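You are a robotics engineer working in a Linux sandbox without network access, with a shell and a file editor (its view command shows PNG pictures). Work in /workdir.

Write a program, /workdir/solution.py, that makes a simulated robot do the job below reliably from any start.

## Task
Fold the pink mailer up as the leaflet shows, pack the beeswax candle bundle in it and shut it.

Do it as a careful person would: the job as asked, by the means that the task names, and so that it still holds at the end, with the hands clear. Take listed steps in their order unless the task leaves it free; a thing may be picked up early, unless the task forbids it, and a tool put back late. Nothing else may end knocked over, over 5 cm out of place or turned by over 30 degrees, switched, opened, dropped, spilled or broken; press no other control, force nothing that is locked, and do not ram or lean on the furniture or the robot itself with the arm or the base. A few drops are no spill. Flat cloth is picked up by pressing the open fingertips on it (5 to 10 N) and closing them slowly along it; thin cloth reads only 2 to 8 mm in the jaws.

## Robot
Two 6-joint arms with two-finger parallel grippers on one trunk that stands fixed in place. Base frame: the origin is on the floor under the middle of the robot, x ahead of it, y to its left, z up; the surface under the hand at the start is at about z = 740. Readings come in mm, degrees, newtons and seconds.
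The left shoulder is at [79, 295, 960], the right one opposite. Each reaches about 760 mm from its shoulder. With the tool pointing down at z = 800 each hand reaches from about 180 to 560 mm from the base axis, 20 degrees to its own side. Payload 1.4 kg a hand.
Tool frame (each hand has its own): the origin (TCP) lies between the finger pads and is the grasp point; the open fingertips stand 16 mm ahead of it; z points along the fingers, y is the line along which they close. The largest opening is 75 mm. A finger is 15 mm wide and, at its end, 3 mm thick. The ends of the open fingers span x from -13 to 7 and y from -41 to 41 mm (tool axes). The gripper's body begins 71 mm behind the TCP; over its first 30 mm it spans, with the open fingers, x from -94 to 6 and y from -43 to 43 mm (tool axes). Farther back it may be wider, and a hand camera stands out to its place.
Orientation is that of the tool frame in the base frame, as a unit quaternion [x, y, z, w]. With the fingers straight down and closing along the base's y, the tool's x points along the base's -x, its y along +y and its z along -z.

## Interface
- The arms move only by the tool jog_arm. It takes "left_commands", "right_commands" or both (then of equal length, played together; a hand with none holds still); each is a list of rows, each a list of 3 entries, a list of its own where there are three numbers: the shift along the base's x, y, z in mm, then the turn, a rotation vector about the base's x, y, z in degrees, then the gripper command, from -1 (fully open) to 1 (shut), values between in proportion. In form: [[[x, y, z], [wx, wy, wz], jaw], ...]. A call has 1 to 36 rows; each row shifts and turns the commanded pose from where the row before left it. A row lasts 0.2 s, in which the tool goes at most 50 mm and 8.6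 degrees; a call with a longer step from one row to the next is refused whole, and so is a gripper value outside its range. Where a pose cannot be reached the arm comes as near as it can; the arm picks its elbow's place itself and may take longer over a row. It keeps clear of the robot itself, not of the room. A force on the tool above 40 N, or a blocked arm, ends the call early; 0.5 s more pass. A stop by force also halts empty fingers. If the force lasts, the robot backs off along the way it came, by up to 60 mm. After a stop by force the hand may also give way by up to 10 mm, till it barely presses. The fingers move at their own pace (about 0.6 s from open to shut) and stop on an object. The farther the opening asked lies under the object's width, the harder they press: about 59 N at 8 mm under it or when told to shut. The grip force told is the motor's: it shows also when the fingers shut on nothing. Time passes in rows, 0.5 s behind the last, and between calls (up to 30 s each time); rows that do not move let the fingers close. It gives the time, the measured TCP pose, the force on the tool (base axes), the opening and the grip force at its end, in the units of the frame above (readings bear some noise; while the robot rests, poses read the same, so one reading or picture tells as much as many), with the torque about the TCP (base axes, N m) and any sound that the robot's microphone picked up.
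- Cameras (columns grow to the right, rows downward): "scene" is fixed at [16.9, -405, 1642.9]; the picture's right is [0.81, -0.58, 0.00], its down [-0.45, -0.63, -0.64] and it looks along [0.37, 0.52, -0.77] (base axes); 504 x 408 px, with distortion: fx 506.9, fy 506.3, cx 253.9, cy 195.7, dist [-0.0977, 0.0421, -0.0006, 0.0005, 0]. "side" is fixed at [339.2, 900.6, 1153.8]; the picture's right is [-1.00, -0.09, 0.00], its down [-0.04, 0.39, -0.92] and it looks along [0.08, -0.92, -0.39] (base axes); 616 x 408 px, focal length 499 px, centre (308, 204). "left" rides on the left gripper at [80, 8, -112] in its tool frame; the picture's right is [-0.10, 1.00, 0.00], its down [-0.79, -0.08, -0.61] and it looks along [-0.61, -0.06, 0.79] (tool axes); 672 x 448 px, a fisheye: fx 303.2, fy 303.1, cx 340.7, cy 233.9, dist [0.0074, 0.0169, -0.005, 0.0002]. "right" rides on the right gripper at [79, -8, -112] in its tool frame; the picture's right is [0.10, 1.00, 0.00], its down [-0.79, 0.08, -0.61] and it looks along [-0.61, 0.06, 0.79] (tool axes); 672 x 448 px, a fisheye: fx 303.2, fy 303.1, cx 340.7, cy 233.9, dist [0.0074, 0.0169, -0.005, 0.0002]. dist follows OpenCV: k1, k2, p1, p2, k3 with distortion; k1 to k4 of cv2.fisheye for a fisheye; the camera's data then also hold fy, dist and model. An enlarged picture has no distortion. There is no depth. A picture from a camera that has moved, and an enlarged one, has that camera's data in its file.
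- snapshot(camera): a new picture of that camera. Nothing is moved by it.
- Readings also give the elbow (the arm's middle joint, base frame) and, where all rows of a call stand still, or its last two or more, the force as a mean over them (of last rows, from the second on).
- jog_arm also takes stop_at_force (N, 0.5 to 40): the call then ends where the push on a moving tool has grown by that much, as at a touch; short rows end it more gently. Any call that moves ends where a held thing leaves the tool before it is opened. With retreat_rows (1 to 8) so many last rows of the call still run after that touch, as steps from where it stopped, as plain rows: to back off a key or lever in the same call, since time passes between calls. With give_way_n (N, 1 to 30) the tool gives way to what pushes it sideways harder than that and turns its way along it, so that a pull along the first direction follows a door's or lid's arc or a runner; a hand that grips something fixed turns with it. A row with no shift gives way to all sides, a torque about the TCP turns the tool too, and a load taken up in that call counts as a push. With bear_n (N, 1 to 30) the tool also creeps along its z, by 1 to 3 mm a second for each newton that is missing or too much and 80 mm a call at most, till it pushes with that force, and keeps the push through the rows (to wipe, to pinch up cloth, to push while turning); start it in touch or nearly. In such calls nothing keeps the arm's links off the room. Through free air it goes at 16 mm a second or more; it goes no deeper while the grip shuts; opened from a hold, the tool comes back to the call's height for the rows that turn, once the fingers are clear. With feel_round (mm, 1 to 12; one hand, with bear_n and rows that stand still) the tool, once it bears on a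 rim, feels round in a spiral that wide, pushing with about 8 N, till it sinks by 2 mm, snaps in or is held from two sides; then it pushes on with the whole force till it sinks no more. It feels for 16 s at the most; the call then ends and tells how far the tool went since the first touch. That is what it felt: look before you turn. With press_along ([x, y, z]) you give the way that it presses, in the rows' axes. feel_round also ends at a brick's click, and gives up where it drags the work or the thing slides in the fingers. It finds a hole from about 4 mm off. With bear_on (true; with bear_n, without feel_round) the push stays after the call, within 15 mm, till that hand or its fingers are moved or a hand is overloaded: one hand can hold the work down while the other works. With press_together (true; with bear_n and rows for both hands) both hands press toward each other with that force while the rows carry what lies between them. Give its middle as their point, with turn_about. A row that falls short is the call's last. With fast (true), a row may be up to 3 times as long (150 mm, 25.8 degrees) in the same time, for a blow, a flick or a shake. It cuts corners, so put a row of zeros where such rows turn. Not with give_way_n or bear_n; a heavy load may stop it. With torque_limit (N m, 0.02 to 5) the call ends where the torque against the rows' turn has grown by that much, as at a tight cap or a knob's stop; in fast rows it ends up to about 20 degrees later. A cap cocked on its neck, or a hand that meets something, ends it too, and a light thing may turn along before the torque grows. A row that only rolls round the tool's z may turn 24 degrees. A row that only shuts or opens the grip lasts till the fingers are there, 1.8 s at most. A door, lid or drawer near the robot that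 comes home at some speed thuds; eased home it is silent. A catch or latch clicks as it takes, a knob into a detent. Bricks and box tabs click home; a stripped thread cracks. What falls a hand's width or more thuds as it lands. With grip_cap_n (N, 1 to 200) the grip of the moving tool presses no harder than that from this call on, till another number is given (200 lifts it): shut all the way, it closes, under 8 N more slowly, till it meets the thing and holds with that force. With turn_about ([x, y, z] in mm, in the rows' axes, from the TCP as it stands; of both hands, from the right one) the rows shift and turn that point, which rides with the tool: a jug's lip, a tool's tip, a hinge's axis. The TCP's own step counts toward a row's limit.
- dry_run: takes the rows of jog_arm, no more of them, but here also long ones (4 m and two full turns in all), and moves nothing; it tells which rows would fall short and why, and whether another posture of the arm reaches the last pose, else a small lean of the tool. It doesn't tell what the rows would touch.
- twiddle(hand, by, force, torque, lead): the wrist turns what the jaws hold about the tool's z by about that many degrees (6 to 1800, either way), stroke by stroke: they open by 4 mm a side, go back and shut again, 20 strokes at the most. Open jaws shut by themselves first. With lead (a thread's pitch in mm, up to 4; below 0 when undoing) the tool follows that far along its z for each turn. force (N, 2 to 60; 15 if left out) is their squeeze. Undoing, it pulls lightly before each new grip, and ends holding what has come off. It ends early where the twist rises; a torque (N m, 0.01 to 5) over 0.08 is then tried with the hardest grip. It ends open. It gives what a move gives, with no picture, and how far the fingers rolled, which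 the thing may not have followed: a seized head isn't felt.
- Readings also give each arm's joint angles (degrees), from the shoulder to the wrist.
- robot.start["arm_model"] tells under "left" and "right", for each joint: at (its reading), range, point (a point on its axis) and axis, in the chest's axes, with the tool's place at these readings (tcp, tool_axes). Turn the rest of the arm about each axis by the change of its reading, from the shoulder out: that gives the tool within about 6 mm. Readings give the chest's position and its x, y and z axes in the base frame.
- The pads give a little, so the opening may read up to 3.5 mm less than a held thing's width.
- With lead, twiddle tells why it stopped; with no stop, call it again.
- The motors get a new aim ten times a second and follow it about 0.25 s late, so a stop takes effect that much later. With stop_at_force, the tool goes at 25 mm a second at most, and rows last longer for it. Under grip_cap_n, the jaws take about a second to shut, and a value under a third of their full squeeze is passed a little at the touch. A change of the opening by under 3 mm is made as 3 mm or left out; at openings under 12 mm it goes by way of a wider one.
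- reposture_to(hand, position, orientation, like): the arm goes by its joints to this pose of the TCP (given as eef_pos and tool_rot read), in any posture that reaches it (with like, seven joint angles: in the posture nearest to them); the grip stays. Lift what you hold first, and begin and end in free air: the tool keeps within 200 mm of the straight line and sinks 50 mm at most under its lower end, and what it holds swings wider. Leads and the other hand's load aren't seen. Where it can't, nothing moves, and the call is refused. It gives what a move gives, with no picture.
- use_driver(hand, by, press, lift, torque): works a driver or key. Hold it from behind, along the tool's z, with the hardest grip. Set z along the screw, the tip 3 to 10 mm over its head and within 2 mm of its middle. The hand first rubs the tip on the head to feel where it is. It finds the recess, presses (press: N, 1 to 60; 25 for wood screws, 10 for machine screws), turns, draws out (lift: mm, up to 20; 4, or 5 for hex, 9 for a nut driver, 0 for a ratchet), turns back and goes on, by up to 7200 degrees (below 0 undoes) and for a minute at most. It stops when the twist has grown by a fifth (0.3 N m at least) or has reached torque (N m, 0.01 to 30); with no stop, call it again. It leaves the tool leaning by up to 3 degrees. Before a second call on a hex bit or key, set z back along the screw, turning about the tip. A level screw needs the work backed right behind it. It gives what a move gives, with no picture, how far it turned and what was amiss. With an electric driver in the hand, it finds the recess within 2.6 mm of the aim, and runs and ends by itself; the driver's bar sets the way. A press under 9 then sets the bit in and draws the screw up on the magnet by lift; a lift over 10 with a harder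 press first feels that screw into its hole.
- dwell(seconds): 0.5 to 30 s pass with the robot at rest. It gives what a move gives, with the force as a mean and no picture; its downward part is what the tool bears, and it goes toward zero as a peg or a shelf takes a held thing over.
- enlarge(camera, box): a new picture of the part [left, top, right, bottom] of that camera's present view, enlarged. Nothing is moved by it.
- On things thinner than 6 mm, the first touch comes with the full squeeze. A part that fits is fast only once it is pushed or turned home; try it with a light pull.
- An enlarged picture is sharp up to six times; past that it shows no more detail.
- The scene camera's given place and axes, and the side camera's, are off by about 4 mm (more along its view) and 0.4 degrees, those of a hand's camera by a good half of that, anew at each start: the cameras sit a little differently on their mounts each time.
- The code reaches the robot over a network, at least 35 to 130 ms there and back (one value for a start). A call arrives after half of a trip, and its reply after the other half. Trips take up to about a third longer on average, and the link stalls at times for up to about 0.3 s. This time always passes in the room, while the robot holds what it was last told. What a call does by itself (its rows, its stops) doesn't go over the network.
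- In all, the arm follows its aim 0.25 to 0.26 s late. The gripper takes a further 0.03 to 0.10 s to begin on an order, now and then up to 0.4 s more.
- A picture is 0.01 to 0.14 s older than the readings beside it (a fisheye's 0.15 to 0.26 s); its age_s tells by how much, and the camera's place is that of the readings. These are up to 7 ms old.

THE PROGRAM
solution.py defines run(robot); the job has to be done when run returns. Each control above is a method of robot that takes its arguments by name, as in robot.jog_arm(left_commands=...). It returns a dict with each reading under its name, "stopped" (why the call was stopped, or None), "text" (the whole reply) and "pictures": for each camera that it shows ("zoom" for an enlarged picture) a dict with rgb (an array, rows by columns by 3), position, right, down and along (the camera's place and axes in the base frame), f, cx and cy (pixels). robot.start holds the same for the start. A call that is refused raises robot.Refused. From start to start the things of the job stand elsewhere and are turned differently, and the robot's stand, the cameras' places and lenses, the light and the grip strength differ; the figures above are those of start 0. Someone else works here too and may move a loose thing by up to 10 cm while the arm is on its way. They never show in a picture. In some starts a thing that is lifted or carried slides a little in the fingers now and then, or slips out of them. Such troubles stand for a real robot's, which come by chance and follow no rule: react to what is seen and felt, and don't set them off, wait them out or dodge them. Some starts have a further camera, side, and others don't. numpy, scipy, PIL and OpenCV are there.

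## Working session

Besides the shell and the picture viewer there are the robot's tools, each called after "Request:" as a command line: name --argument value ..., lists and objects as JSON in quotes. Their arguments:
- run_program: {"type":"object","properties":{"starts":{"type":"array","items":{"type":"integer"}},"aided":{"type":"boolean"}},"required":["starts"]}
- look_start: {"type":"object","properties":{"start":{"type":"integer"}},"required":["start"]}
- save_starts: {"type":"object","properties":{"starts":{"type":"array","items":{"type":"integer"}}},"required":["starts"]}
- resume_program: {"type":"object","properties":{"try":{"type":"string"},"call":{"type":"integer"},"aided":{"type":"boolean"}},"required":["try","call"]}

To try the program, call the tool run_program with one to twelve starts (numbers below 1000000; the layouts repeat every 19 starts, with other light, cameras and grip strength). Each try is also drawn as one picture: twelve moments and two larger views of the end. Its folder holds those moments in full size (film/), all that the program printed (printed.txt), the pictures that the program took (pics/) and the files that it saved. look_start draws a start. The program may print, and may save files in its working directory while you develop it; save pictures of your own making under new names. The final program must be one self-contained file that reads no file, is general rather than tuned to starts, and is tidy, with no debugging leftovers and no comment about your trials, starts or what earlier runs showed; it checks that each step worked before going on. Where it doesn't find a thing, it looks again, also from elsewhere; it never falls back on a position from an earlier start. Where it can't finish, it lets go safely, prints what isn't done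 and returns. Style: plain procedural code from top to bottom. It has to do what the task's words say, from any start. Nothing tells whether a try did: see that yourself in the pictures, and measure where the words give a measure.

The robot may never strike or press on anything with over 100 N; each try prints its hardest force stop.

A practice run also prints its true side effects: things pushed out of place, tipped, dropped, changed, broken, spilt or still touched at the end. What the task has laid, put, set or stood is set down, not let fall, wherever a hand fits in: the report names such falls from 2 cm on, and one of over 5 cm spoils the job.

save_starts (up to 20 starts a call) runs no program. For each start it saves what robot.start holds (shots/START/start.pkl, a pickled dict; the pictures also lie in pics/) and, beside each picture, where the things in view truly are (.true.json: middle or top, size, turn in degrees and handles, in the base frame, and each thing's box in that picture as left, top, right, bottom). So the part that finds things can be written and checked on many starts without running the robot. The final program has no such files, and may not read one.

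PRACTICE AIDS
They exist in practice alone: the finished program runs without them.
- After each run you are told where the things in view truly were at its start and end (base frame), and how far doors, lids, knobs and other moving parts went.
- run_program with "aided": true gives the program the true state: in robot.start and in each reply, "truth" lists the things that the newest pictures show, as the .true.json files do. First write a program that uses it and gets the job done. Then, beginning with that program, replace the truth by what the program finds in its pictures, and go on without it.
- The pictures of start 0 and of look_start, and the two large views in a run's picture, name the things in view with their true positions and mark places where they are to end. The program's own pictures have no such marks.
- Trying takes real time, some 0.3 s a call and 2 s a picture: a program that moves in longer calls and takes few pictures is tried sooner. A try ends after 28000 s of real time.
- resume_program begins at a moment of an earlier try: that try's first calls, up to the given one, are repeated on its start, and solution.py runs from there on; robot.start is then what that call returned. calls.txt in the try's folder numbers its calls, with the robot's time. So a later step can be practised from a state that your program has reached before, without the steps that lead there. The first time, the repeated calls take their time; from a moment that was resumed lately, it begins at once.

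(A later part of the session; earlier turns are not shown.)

```bash
cd /workdir && ls && cat mk.sh && wc -l src/*.py dev/*.py
```

```text
dev
geo.py
m.png
mk.sh
mockall.sh
mont.py
ov.py
ov0.png
ov10.png
pics
rect.py
rect_raw.png
rect_uv.npy
runs
shots
solution.py
src
src_old
start0
#!/bin/bash
# mk.sh file [checkpoint.pkl] : builds dev solution.py from src/*.py + harness + dev/file
cd /workdir; (cat src/[a-y]_*.py dev/harness.py; echo "RESUME='$( [ -n "$2" ] && base64 -w0 $2)'"; cat dev/$1) > solution.py
[ -n "$2" ] && python3 -c "import pickle;print('resume at call',pickle.load(open('$2','rb'))[:2])"
[ -z "$NOMOCK" ] && python3 dev/mock.py ${ST:-6}
   186 src/a_model.py
   245 src/b_arm.py
   256 src/c_vision.py
   449 src/d_steps.py
    20 dev/an1.py
    38 dev/an2.py
    17 dev/an3.py
    12 dev/an4.py
    17 dev/an5.py
    18 dev/an6.py
    12 dev/an7.py
    12 dev/an8.py
    22 dev/e1.py
    17 dev/e10.py
    16 dev/e11.py
    15 dev/e12.py
    32 dev/e13.py
    29 dev/e2.py
    16 dev/e3.py
    26 dev/e4.py
    26 dev/e5.py
    20 dev/e6.py
    22 dev/e7.py
    26 dev/e8.py
    21 dev/e9.py
    26 dev/e9b.py
    37 dev/exp_cal.py
    84 dev/harness.py
    42 dev/kin.py
     5 dev/lib.py
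   154 dev/lib1.py
    93 dev/mock.py
    25 dev/opt.py
    20 dev/ov.py
    53 dev/s1.py
    73 dev/s2.py
    23 dev/s3.py
    16 dev/top.py
    57 dev/vis0.py
    15 dev/vt2.py
    11 dev/vt3.py
    26 dev/vtest.py
  2330 total
```

```bash
cd /workdir && cat src/d_steps.py
```

```text
# ---------------------------------------------------------------- small deeds

def bent(name, degrees, spread, shaken=3):
    """A flap has been worked on, which may also have shifted the mailer."""
    for flap in list(PANELS)[1:]:
        expect(flap, angle(flap), 1.5)
    expect(name, degrees, spread)
    expect("place", value("place"), np.array([1, 1, 0.4]) * shaken)


def hover(hand, aim):
    """Takes the hand to a pose over the mailer and looks, till the mailer is found to lie still."""
    for _ in range(3):
        goal = aim()
        higher = max(aimed(hand)["tip"][2] - goal["tip"][2] - 40, 0)
        above = [pose(goal["tip"] + part * higher * UP, goal["tool"], goal["gap"]) for part in (1, 0.6, 0.3)]
        move({hand: [step for step in above if within_reach(hand, [step])][:1] + [goal]}, rest=2, free=True)
        if look(hand) < 12:
            return
    raise Trouble("the mailer does not stay in place")


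def hold(hand, side, point, roll, lean, press=20, gap=0):
    """Presses the fingers on the card or the table, so that the other hand can work on the mailer."""
    aside = np.array(point) + 0.6 * np.array(lean)
    hover(hand, lambda: at(side, (*aside, 100), roll, lean, gap))
    move({hand: [at(side, (*aside, 25), roll, lean, gap)]}, step=20)
    move({hand: [at(side, (*point, 7), roll, lean, gap)]}, step=7, free=True)
    move({hand: [at(side, (*point, 2), roll, lean, gap, push=(0, 0, -press))]}, step=3)
    print('hold', err(hand))


def stroke(hand, path, press):
    """The poses that take pressed fingers along a path on the table, flat side first, or None out of reach."""
    ways = np.gradient(path, axis=0)
    ways /= np.linalg.norm(ways, axis=1)[:, None]
    rear = np.degrees(np.arctan2(*-ways.mean(0)[1::-1]))
    for heading in rear + np.array([0, 30, -30, 60, -60, 90, -90, 120, -120]):
        goals = [standing(hand, point, heading, press * (0.55 * way - UP)) for point, way in zip(path, ways)]
        above = [pose(goal["tip"] + 60 * UP, goal["tool"]) for goal in (goals[0], goals[-1])]
        if within_reach(hand, above + goals):
            return goals
    return None


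def slide(hand, goals):
    """Sets the fingers down at the first of these poses, takes them through the others and lifts them."""
    tip, tool, push = goals[0]["tip"], goals[0]["tool"], goals[0]["push"]
    move({hand: [pose(tip + 60 * UP, tool, 0), pose(tip + 25 * UP, tool)]})
    move({hand: [pose(tip + 6 * UP, tool)]}, step=7, free=True)
    move({hand: [pose(tip, tool, push=push * [0, 0, 1, 0, 0, 0])]}, step=3)
    print('z', end=' ')
    for k in range(1, len(goals), 2):
        print((measured(hand)[0][2] - TABLE).round(1), end=' ')
        move({hand: goals[k:k + 2]}, step=10)
    print((measured(hand)[0][2] - TABLE).round(1), err(hand))
    move({hand: [raised(hand, 1), raised(hand, 60)]})


def drag_blank(shift):
    """Draws the flat blank over the table, pressing on its middle line."""
    spots = from_box([(0, v, 2) for v in (0, 30, 80, 130, 170)])
    for part in (1, 0.6, 0.3):
        for spot in spots[np.argsort(abs(spots[:, 0] + shift[0] / 2 - 350))]:
            hand = "left" if spot[1] + part * shift[1] / 2 > 0 else "right"
            goals = stroke(hand, np.linspace(spot, spot + part * shift, 5), 12)
            if goals:
                slide(hand, goals)
                return hand
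    raise Trouble("the blank lies out of reach")


def let_go(hand):
    """Takes the push off, draws the fingers back along their length and parks the hand."""
    now = aimed(hand)
    clear = pose(now["tip"] + 15 * UP, now["tool"])
    drawn = pose(clear["tip"] + 50 * UP - 60 * now["tool"][:, 2], now["tool"])
    move({hand: [raised(hand, 1), clear, drawn, parked(hand)]})


def pinch_pose(flap, tilt, gap, z, press=0, share=1.0, inset=17):
    out = flap["out"]
    return at(1, (*(flap["crease"] - inset * out), z), flap["roll"], -tilt * out, gap, -out, (0, 0, -press), share)


def pinch_up(hand, flap, rise):
    """Raises a flap some way: one finger stands on the card behind the crease, the other takes the edge up."""
    wide = flap["length"] + 23
    hover(hand, lambda: pinch_pose(flap, 0, wide, 70))
    start = max(angle(flap["name"]), 0)
    span = flap["length"] * cos(start) - start / 15
    move({hand: [pinch_pose(flap, -1.5, wide, 25)]})
    move({hand: [pinch_pose(flap, -1.5, wide, 7)]}, step=7, free=True)
    move({hand: [pinch_pose(flap, -1.5, wide, 3), pinch_pose(flap, -1.5, wide, 1, 10, 0.5)]}, step=3)
    pressed = pinch_pose(flap, -1.5, span + 17, 1, PRESS, 0.8)
    move({hand: [pinch_pose(flap, -1.5, span + 17, 1, 10, 0.5), pressed]})
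    move({hand: [dict(pressed, gap=span + 10)]}, rest=0, grip_cap_n=14)
    print(f"w{opening(hand)-span:.1f},g{S['reading'][hand+'_finger_force']:.0f}", end=' ')
    bent(flap["name"], start + 15, 10)
    move({hand: [dict(pinch_pose(flap, tilt, span + 12 * cos(tilt), 1, PRESS - tilt / 12, 1, 12), gap=span - 1 - tilt / 12)
                 for tilt in rise * sin(np.linspace(4, 90, 20))]}, rest=0)
    print(f"w{opening(hand)-span:.1f},g{S['reading'][hand+'_finger_force']:.0f},a{tru(flap['name']):.0f}")
    move({hand: [pinch_pose(flap, rise, wide - 5, 1, 8, 1, 12), pinch_pose(flap, rise - 5, wide, 1, 3, 1, 12)]},
         rest=2, grip_cap_n=200)
    move({hand: [pinch_pose(flap, rise - 5, wide, 4, inset=12), pinch_pose(flap, rise / 2, wide, 70, inset=4)]}, rest=2)
    look(hand);show('pinched')


def raise_flap(hand, flap, rise, least):
    for _ in range(6):
        if angle(flap["name"]) < least:
            try:
                pinch_up(hand, flap, rise)
            except Trouble as trouble:
                print(trouble)
                move({hand: [raised(hand, 3, 75)]}, rest=3, grip_cap_n=200)
                move({hand: [raised(hand, 70)]}, rest=2)
                look(hand)
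    if angle(flap["name"]) < least:
        raise Trouble(f"the {flap['name']} does not come up")


def over_bundle(centre, heading, lean, height, gap=None):
    """The right hand's pose across a bundle whose one end points along the heading."""
    return pose((*centre, TABLE + height), yawed(heading) @ turned([0, lean, 0]) @ DOWN, gap)


def take_bundle(centre, yaw):
    """Grips the bundle across its middle and lifts it; gives the hand's lean along it."""
    outward = np.degrees(np.arctan2(centre[1] + 300, centre[0] - 60))
    heading = outward / 2 + wrap(2 * (yaw - outward / 2)) / 2
    lean = np.clip((340 - centre[0]) / 3, 0, 30) * cos(heading)
    lean -= np.clip((np.hypot(centre[0] - 60, centre[1] + 300) - 430) / 3, 0, 30) * cos(heading - outward)
    move({"right": [over_bundle(centre, heading, lean, 100, 75), over_bundle(centre, heading, lean, 55)]}, free=True)
    move({"right": [over_bundle(centre, heading, lean, 6)]}, step=12)
    move({"right": [over_bundle(centre, heading, lean, 6, 0)]}, rest=6, grip_cap_n=15)
    print('bundle grip', opening("right"))
    move({"right": [over_bundle(centre, heading, lean, 110)]}, step=20)
    return lean


def put_bundle(centre, heading, lean, floor=0):
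    move({"right": [over_bundle(centre, heading, lean, 110), over_bundle(centre, heading, lean, floor + 25)]}, step=20)
    move({"right": [over_bundle(centre, heading, lean, floor + 5)]}, step=7)
    move({"right": [over_bundle(centre, heading, lean, floor + 5, 66)]}, rest=3, grip_cap_n=200)
    move({"right": [over_bundle(centre, heading, lean, 90)]}, step=20)


def flap_at(name, along, roll):
    """The place on a flap of the flat blank where a hand works, and the hand's roll there."""
    panel = PANELS[name]
    out = cross(UP, panel["axis"])[:2]
    crease = panel["crease"][:2] + along * abs(panel["axis"][:2])
    return dict(name=name, crease=crease, out=out, length=((panel["outline"] - crease) @ out).max(), roll=roll)


def on_flap(flap, radius, degrees, gap=None, press=0):
    """Fingers in line with a flap that stands at that angle, their tips at that distance from its crease."""
    point = (*(flap["crease"] + radius * cos(degrees) * flap["out"]), CARD + radius * sin(degrees))
    return at(1, point, flap["roll"], (90 - degrees) * flap["out"], gap, push=(0, 0, -press))


def stand_up(hand, flap):
    """Shuts upright fingers on a raised flap and rises with it; gives the tips' distance from the crease."""
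    length, start = flap["length"], angle(flap["name"])
    depth = min(length * sin(start) - 3.5, 24)

    def grip(degrees, gap, spare, z=0):
        point = flap["crease"] + (length * cos(degrees) + spare - gap / 2) * flap["out"]
        return at(1, (*point, CARD / 2 + length * sin(degrees) - depth + z), flap["roll"], gap=gap)

    hover(hand, lambda: grip(start, 66, 12, 65))
    move({hand: [grip(start, 66, 12, 25)]})
    move({hand: [grip(start, 66, 12)]}, step=6, free=True)
    widest = depth * cos(start) / sin(start) + 4
    way = [grip(start, gap, (gap - widest) / 5) for gap in np.linspace(66, widest, 5)[1:]]
    for gap in np.arange(widest - 4, 13, -4):
        way.append(dict(grip(np.degrees(np.arctan2(depth, gap - 3)), gap, 0, 1), gap=gap - 3))
    move({hand: way + [on_flap(flap, length - depth, 90, 0)]}, step=5, rest=3)
    print(err(hand))
    if opening(hand) < 0.8:
        raise Trouble(f"the fingers missed the {flap['name']}")
    return length - depth


def carry_poses(grip, goal):
    """The poses that take a grip on the mailer along as the mailer goes to a new place (x, y, yaw)."""
    turn = wrap(goal[2] - value("place")[2])
    end = np.array([*goal[:2], TABLE]) + yawed(turn) @ (grip["tip"] - box_frame()[1])
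    return [pose(grip["tip"] + part * (end - grip["tip"]), yawed(part * turn) @ grip["tool"]) for part in np.linspace(0, 1, 7)]


def choose_handle(station):
    """A hand and a place on a flap that serve to raise that flap and to carry the blank by it."""
    if value("place")[2] > -72:
        flaps = [flap_at("front", along, 0) for along in (25, -25, 50, -50, 72)]
    else:
        flaps = [flap_at("right wing", 167, 90), flap_at("right back ear", 76, 90)]
    for rise in (50, 44, 38):
        for flap in flaps:
            goals = [pinch_pose(flap, 0, 70, 70), pinch_pose(flap, -2, 66, 1, PRESS, 0.7),
                     pinch_pose(flap, rise, 55, 1, PRESS, 1, 12), pinch_pose(flap, rise / 2, 75, 60, inset=4),
                     pinch_pose(flap, 0, 75, 65, inset=4), *carry_poses(on_flap(flap, 30, 90), station)]
            for hand in ARM:
                if within_reach(hand, goals):
                    return hand, flap, rise
    return None


def carry(hand, goal):
    """Slides the mailer to a new place (x, y, yaw) by the flap in the hand, and lets go."""
    move({hand: carry_poses(raised(hand, 2), goal)}, step=15, swivel=5)
    show('carried');print(err(hand))
    move({hand: [raised(hand, -2, 50)]}, rest=2)
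    move({hand: [raised(hand, 65)]}, step=15)
    expect("place", goal, [10, 10, 3])


def over_fold(hand, flap, radius, peak):
    """Bends the flap in the hand on to that angle, so that it stays nearly upright, and lets go."""
    move({hand: [on_flap(flap, radius, a, None, (a - 80) / 14) for a in np.linspace(90, peak, 9)]}, swivel=4, rest=2)
    S["robot"].dwell(seconds=8)
    show('overfolded');print(err(hand))
    move({hand: [on_flap(flap, radius, a) for a in np.linspace(peak, 105, 7)]}, swivel=5, rest=0)
    move({hand: [on_flap(flap, radius, 100, 50)]}, rest=2)
    move({hand: [raised(hand, 65)]}, step=15, rest=2)


def on_tuck(radius, degrees, lean=0, force=0, gap=None):
    """The left hand's grip on the tuck where the back wall and lid stand at that angle."""
    way, finger = np.array([0, cos(degrees), sin(degrees)]), np.array([0, -sin(lean), cos(lean)])
    return at(1, (10, 54, CARD) + 155 * way + radius * finger, 0, (0, -lean), gap, push=force * cross((1, 0, 0), way))


def fold_back():
    """Swings the lid over by its tuck; the other hand holds the base down, then keeps it from sliding."""
    flap = flap_at("tuck", 10, 0)
    raise_flap("left", flap, 44, 26)
    hold("right", 1, (25, 28), 0, (0, -25))
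    radius = stand_up("left", flap)
    move({"left": [on_tuck(radius, a, 0, min(a / 6, 2)) for a in range(0, 85, 6)]}, step=18, rest=0)
    move({"left": [on_tuck(radius, a) for a in range(78, 40, -6)]}, step=18);show('lid')
    let_go("right")
    expect("back", 38, 5)
    expect("lid", 3, 3)
    expect("tuck", 48, 5)
    hold("right", 1, (15, -58), 0, (0, -58), 8)
    lean = max(a for a in range(0, 35, 5) if a == 0 or within_reach("left", [on_tuck(radius, 146, a, 3)]))
    over = [on_tuck(radius, a, lean * np.clip(a / 50 - 1, 0, 1), min(a / 30 - 1, 3)) for a in range(44, 147, 6)]
    move({"left": over[:15]}, step=18)
    show('back');print(lean, err('left'), err('right'))
    let_go("right")
    show('back');print(lean, err('left'))
    move({"left": over[15:]}, step=12)
    show('back');print(lean, err('left'))
    S["robot"].dwell(seconds=8)
    move({"left": [on_tuck(radius, a, lean * (a - 86) / 60) for a in range(140, 85, -6)]}, step=18, rest=0)
    move({"left": [on_tuck(radius, 88, gap=70)]}, rest=2)
    move({"left": [raised("left", 50)]}, rest=2)
    bent("back", 82, 8, 6)
    expect("tuck", 0, 12)
    for name in ("right wing", "left back ear", "right back ear"):
        expect(name, angle(name) - 8, 6)
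    look("left")


def worker(side):
    """The hand on that side of the mailer while the lid is at the far side."""
    return "right" if side > 0 else "left"


def named(side, part):
    return worker(side) + " " + part


def hold_base(side):
    hold(worker(-side), side, (-40, 5), 0, (-28, -14), 16)


def on_ear(side, wall, degrees, off=0, force=0):
    """Shut fingertips low on the outer face of a wall's ear that is turned in by that angle."""
    k = 1 if wall == "back" else -1
    up = np.array([0, k * cos(angle(wall)), sin(angle(wall))])
    outside = np.array([0, k * sin(angle(wall)), -cos(angle(wall))])
    along = cos(degrees) * np.array([1, 0, 0]) - sin(degrees) * outside
    face = sin(degrees) * np.array([1, 0, 0]) + cos(degrees) * outside
    point = np.array([92.4, k * 54, CARD / 2]) + 32 * along + 14 * up + (7 + off) * face
    lean = (33, np.clip(12 - degrees / 2.2, -28, 12)) if wall == "back" else (32, degrees / 15 - 10)
    return at(side, point, 28, lean, push=-force * face * [1, 1, 0])


def fold_ear(side, wall):
    hand, name = worker(side), named(side, wall + " ear")
    start = angle(name) - 4
    hover(hand, lambda: drawn_back(on_ear(side, wall, start, 14), 80))
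    move({hand: [on_ear(side, wall, start, 14)]}, step=15, free=True)
    way = [on_ear(side, wall, a, force=min(1.5, (a - start) / 20)) for a in np.linspace(start, 148, 16)]
    move({hand: way}, step=8)
    show(name, only=(name, wall));print(err(hand))
    S["robot"].dwell(seconds=4)
    move({hand: [on_ear(side, wall, a) for a in np.linspace(140, 80, 7)] + [on_ear(side, wall, 80, 25)]}, step=12)
    move({hand: [raised(hand, 70)]}, rest=2)
    bent(name, 84, 8, 1)
    look(hand)


def flatten(hand, flap):
    """Presses a raised flap back on the table."""
    spot = flap["crease"] + 0.65 * flap["length"] * cos(angle(flap["name"])) * flap["out"]
    move({hand: [at(1, (*spot, 70), flap["roll"]), at(1, (*spot, 30), flap["roll"])]})
    spot = flap["crease"] + 0.65 * flap["length"] * flap["out"]
    move({hand: [at(1, (*spot, 8), flap["roll"]), at(1, (*spot, 2), flap["roll"], push=(0, 0, -8))]}, step=5)
    S["robot"].dwell(seconds=6)
    move({hand: [raised(hand, 1), raised(hand, 70)]}, step=15, rest=2)
    bent(flap["name"], 22, 6)


def ray(degrees):
    return np.array([cos(degrees), 0, sin(degrees)])


def under_side(side, degrees, off=0, height=0, push=(0, 0, 0)):
    """The outer finger's pad at the end of a side flap that stands at that angle."""
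    point = (95.7 + off, 0, height) + np.interp(degrees, (20, 70), (108, 97)) * ray(degrees)
    return at(side, point, 90, (12, -degrees / 3.3), 45, (1, 0), push)


def lift_side(side):
    """Takes the end of a side flap up by the friction of a finger's pad."""
    hand, name = worker(side), named(side, "outer")
    hover(hand, lambda: under_side(side, 0, 10, 70))
    move({hand: [under_side(side, 0, 10, 25)]})
    move({hand: [under_side(side, 0, 10, 6)]}, step=7, free=True)
    move({hand: [under_side(side, 0, 10, 0, (0, 0, -4)), under_side(side, 0, push=(-7, 0, -3))]}, step=3)
    way = [under_side(side, a, push=(np.interp(a, (10, 70), (-7, -2)), 0, 0)) for a in range(2, 85, 4)]
    move({hand: way[:3]}, step=2, rest=0)
    move({hand: way[3:6]}, step=4, rest=0)
    move({hand: way[6:]}, step=8)
    show('lift', only=('outer', 'top', 'inner'))
    move({hand: [under_side(side, a) for a in (70, 60, 50)] + [under_side(side, 45, 30)]}, step=15)
    move({hand: [raised(hand, 60)]}, rest=2)
    bent(name, 44, 10, 1)
    for part in ("top", "inner"):
        expect(named(side, part), 4, 4)
    look(hand)


def folded(side, name, point, folds):
    """Where a point of a panel lies with these folds; both points are mirrored in u where side is -1."""
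    point = np.array(point) * [side, 1, 1]
    for hinge in hinges_of(name)[::-1]:
        panel = PANELS[hinge]
        fold = about(panel["axis"], np.radians(folds.get(hinge, angle(hinge))))
        point = panel["crease"] + fold @ (point - panel["crease"])
    return point * [side, 1, 1]


def behind_wall(side, wall, degrees, off=0):
    """Shut fingertips behind the end of the front wall, or behind the wing that the back wall carries."""
    if wall == "front":
        return at(side, folded(side, wall, (86, -94, -5 - off), {wall: degrees}), 28, (33, -14))
    return at(side, folded(side, named(side, "wing"), (110, 150, -7 - off), {wall: degrees}), 28, (35, 0))


def square_wall(side, wall):
    """Pushes a wall upright again."""
    hand, start = worker(side), angle(wall)
    hover(hand, lambda: drawn_back(behind_wall(side, wall, start, 16), 50))
    move({hand: [behind_wall(side, wall, start, 16)]}, step=15, free=True)
    move({hand: [behind_wall(side, wall, start), behind_wall(side, wall, 95, -2)]}, step=6, rest=2)
    show('squared', only=(wall, 'lid','wing'));print(err(hand))
    move({hand: [behind_wall(side, wall, 80, 16), drawn_back(behind_wall(side, wall, 80, 16), 50)]}, step=12, rest=2)
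    bent(wall, 86, 4, 1)
    look(hand)


def on_side(side, outer, turn, radius, off=0, push=(0, 0, 0)):
    """Shut fingertips on the outside of a side flap whose outer wall stands at that angle and whose end is turned in."""
    way = outer + turn
    point = (95.7, -10, CARD / 2) + 51 * ray(outer) + radius * ray(way) + (4 + off) * ray(way - 90)
    return at(side, point, 90, (np.interp(way, (40, 110), (45, 28)), -15), push=push)


def crease_top(side):
    """Stands the side flap up, turns its end in over the ears and presses it outward and down, far past square."""
    hand, start = worker(side), angle(named(side, "outer"))
    turn = angle(named(side, "top")) + angle(named(side, "inner"))
    hover(hand, lambda: pose(on_side(side, start, turn, 45, 25)["tip"] + 40 * UP, on_side(side, start, turn, 45)["tool"], 0))
    move({hand: [on_side(side, start, turn, 42, 18)]}, step=15, free=True)
    way = [on_side(side, a, turn, 42) for a in np.linspace(start, 90, 7)]
    way += [on_side(side, 90, a, 40, push=-2.5 * ray(a)) for a in np.linspace(turn + 10, 85, 8)]
    move({hand: way}, step=6)
    show('over', only=('front','back','outer', 'top', 'inner'));print(err(hand))
    for outer, turn, radius, push in ((70, 100, 34, (2, 0, -4)), (50, 110, 28, (3, 0, -5)), (30, 120, 25, (3, 0, -6)), (10, 140, 25, (2, 0, -7))):
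        move({hand: [on_side(side, outer, turn, radius, push=push)]}, step=5)
        show(outer, only=('front','back','outer', 'top', 'inner'));print(err(hand))
    S["robot"].dwell(seconds=4)
    move({hand: [on_side(side, 20, 110, 30), on_side(side, 35, 80, 35), on_side(side, 40, 70, 45, 20)]}, step=8)
    move({hand: [raised(hand, 40)]}, rest=2)
    bent(named(side, "outer"), 38, 8, 1)
    expect(named(side, "top"), 78, 10)
    look(hand)


def round_side(side, outer, off=0):
    """The outer fingertip behind an outer wall at that angle, the inner one over the turned-in end."""
    point = (95.7, -12, CARD / 2) + np.interp(outer, (40, 90), (45, 38)) * ray(outer) + (1.3 + off) * ray(outer - 90)
    lean = (np.interp(outer, (40, 90), (45, 24)), np.interp(outer, (40, 90), (-12, -28)))
    return at(side, point, 90, lean, 49, (1, 0), (min(45 - outer, 0) / 11, 0, 0))


def over_side(side, turn):
    """The inner fingertip on the inner wall, rolled over by that angle; the outer one backs the outer wall."""
    point = (96, -12, 56) + 7 * ray(92 + turn / 2) + np.interp(turn, (110, 160), (37, 51)) * ray(90 + turn)
    lean = (np.interp(turn, (100, 165), (20, 3)), -28)
    return at(side, point, 90, lean, (97 - point[0]) / cos(lean[0]), (-1, 0), (-4, 0, -5))


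def roll_side(side):
    """Stands the outer wall up, rolls the inner wall over the ears and squeezes the two till the tabs sink."""
    hand, start = worker(side), angle(named(side, "outer"))
    O=('front','back','outer', 'top', 'inner')
    hover(hand, lambda: drawn_back(round_side(side, start, 8), 60))
    move({hand: [round_side(side, start, 8)]}, step=10, free=True)
    show('round', only=O);print(err(hand))
    move({hand: [round_side(side, a) for a in np.linspace(start, 90, 7)]}, step=5)
    show('up', only=O);print(err(hand))
    move({hand: [over_side(side, turn) for turn in range(100, 161, 10)]}, step=5, rest=0)
    move({hand: [at(side, (83, -12, 6), 90, (0, -28), 28, push=(-4, 0, -6))]}, rest=2)
    show('deep', only=O);print(err(hand))
    move({hand: [at(side, (92, -12, 7), 90, (0, -28), 4, push=(-2, 0, 0))]}, step=3, rest=4)
    show('squeezed', only=O);print(err(hand))


def click_side(side):
    hand = worker(side);O=('outer', 'top', 'inner')
    for gap in (10, 14, 30):
        move({hand: [at(side, (92, -12, 7), 90, (0, -28), gap, push=(-2, 0, 0))]}, rest=6)
        show(gap, only=O);print(err(hand))
    move({hand: [at(side, (92, -15, 65), 90, (5, -28), 36), at(side, (110, -15, 120), 90, (10, -25), 36)]}, step=15, rest=2)
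    show('free', only=O)
    if tru('right outer')>80 or MOCK():
        for part in ("outer", "top", "inner", "front ear", "back ear"): expect(named(side, part), 90, 3)
        hover(hand,lambda:at(side,(92,-15,100),20,(15,-15)))
        move({hand:[at(side,(92,-15,62),20,(15,-15))]},step=7,free=True)
        for f in (5,10,16,22):
            move({hand:[at(side,(92,-15,54),20,(15,-15),push=(0,0,-f))]},step=3,rest=2)
            show(f, only=O);print(err(hand))
        move({hand:[raised(hand,1),raised(hand,50)]},rest=4)
```

```bash
cd /workdir && cat dev/s1.py
```

```text
def first():
    S['layout']=layout();move({h:[parked(h)] for h in ARM},rest=2)
    expect('place',(350,120,0),0);assert see(take_picture('scene'))
    S['A']=(max(300,EDGE.get(S['layout'],0)+80),60,0)
def bundle():
    b=S['true']['bundle'];lean=take_bundle(np.array(b[:2]),b[3]);put_bundle((S['A'][0]+100,-470),65,lean);move({'right':[parked('right')]})
def cal(h,L):
    for d,roll,lean in L:
        m=np.array([1,sign(h),1]);p=box_frame()[1]+np.array(d)*m;p[0]=np.clip(p[0],330,390)
        move({h:[pose(p,turned(cross(UP,np.array([*lean,0])*m))@yawed(sign(h)*roll)@DOWN,75)]},rest=2,free=True)
        pic=take_picture(h);see_fingertips(pic);see(pic)
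    print(h,value(h),doubt(h),value(h+' joints'),doubt(h+' joints'));move({h:[parked(h)]});S['cal']=h
def cal_left(): cal('left' if value('place')[1]>-20 else 'right',[((-10,30,130),-25,(-10,0)),((0,60,100),-95,(0,25)),((-20,0,110),-55,(-15,-10)),((0,80,140),5,(-10,20))])
def cal_other(): cal(other(S['cal']),[((20,80,130),-35,(-10,0)),((20,110,100),-95,(0,25)),((30,60,110),-65,(-15,-10)),((30,130,140),-5,(-10,20))])
def handle():
    for k in range(4):
        c=choose_handle(S['A'])
        if c: break
        d=np.array([300,80,TABLE])-from_box((0,-54,0)) if value('place')[2]>-72 else np.array([375,60,TABLE])-from_box((85,167,0))
        d*=min(1,75/np.linalg.norm(d));h=drag_blank(d);expect('place',value('place')+[*d[:2]*.9,0],[10,10,4]);look(h);move({h:[parked(h)]})
    h,flap,rise=c;ignore(flap['name']);S['c']=c
    pinch_up(h,flap,rise)
def carrying():
    h,flap,rise=S['c'];ignore(flap['name']);raise_flap(h,flap,rise,30)
    stand_up(h,flap);show('stood')
    carry(h,S['A']);bent(flap['name'],48,6);look(h)
    if flap['name']!='front': flatten(h,flap);look(h)
    move({h:[parked(h)]})
def tuck():
    ignore('tuck');raise_flap('left',flap_at('tuck',0,0),38,12)
def front():
    move({'left':[parked('left')]})
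    ignore('front');h='left';flap=flap_at('front',25,0);raise_flap(h,flap,50,30)
def front2():
    ignore('front');h='left';flap=flap_at('front',25,0)
    r=stand_up(h,flap);show('stood')
    over_fold(h,flap,r,150);bent('front',82,6,6);expect('left front ear',-6,4);expect('right front ear',-6,4);look(h)
def lid():
    ignore('tuck');fold_back()
def to_b():
    ignore('front');S['B']=(max(368,EDGE.get(S['layout'],0)+80),0,-90)
    stand_up('left',flap_at('front',25,0));carry('left',S['B']);look('left');move({'left':[parked('left')]})
def ears1():
    ignore('right back ear','right front ear');hold_base(1);fold_ear(1,'back');square_wall(1,'back');fold_ear(1,'front');square_wall(1,'front')
def lift1():
    ignore('right outer','right top','right inner');lift_side(1)
def top1():
    ignore('right outer','right top','right inner');crease_top(1)
def roll1():
    ignore('right outer','right top','right inner');roll_side(1)
def click1():
    ignore('right outer','right top','right inner');click_side(1)
def run(robot): stages(robot,first,cal_left,bundle,handle,carrying,cal_other,tuck,front,front2,lid,to_b,ears1,lift1,top1,roll1,click1)
```

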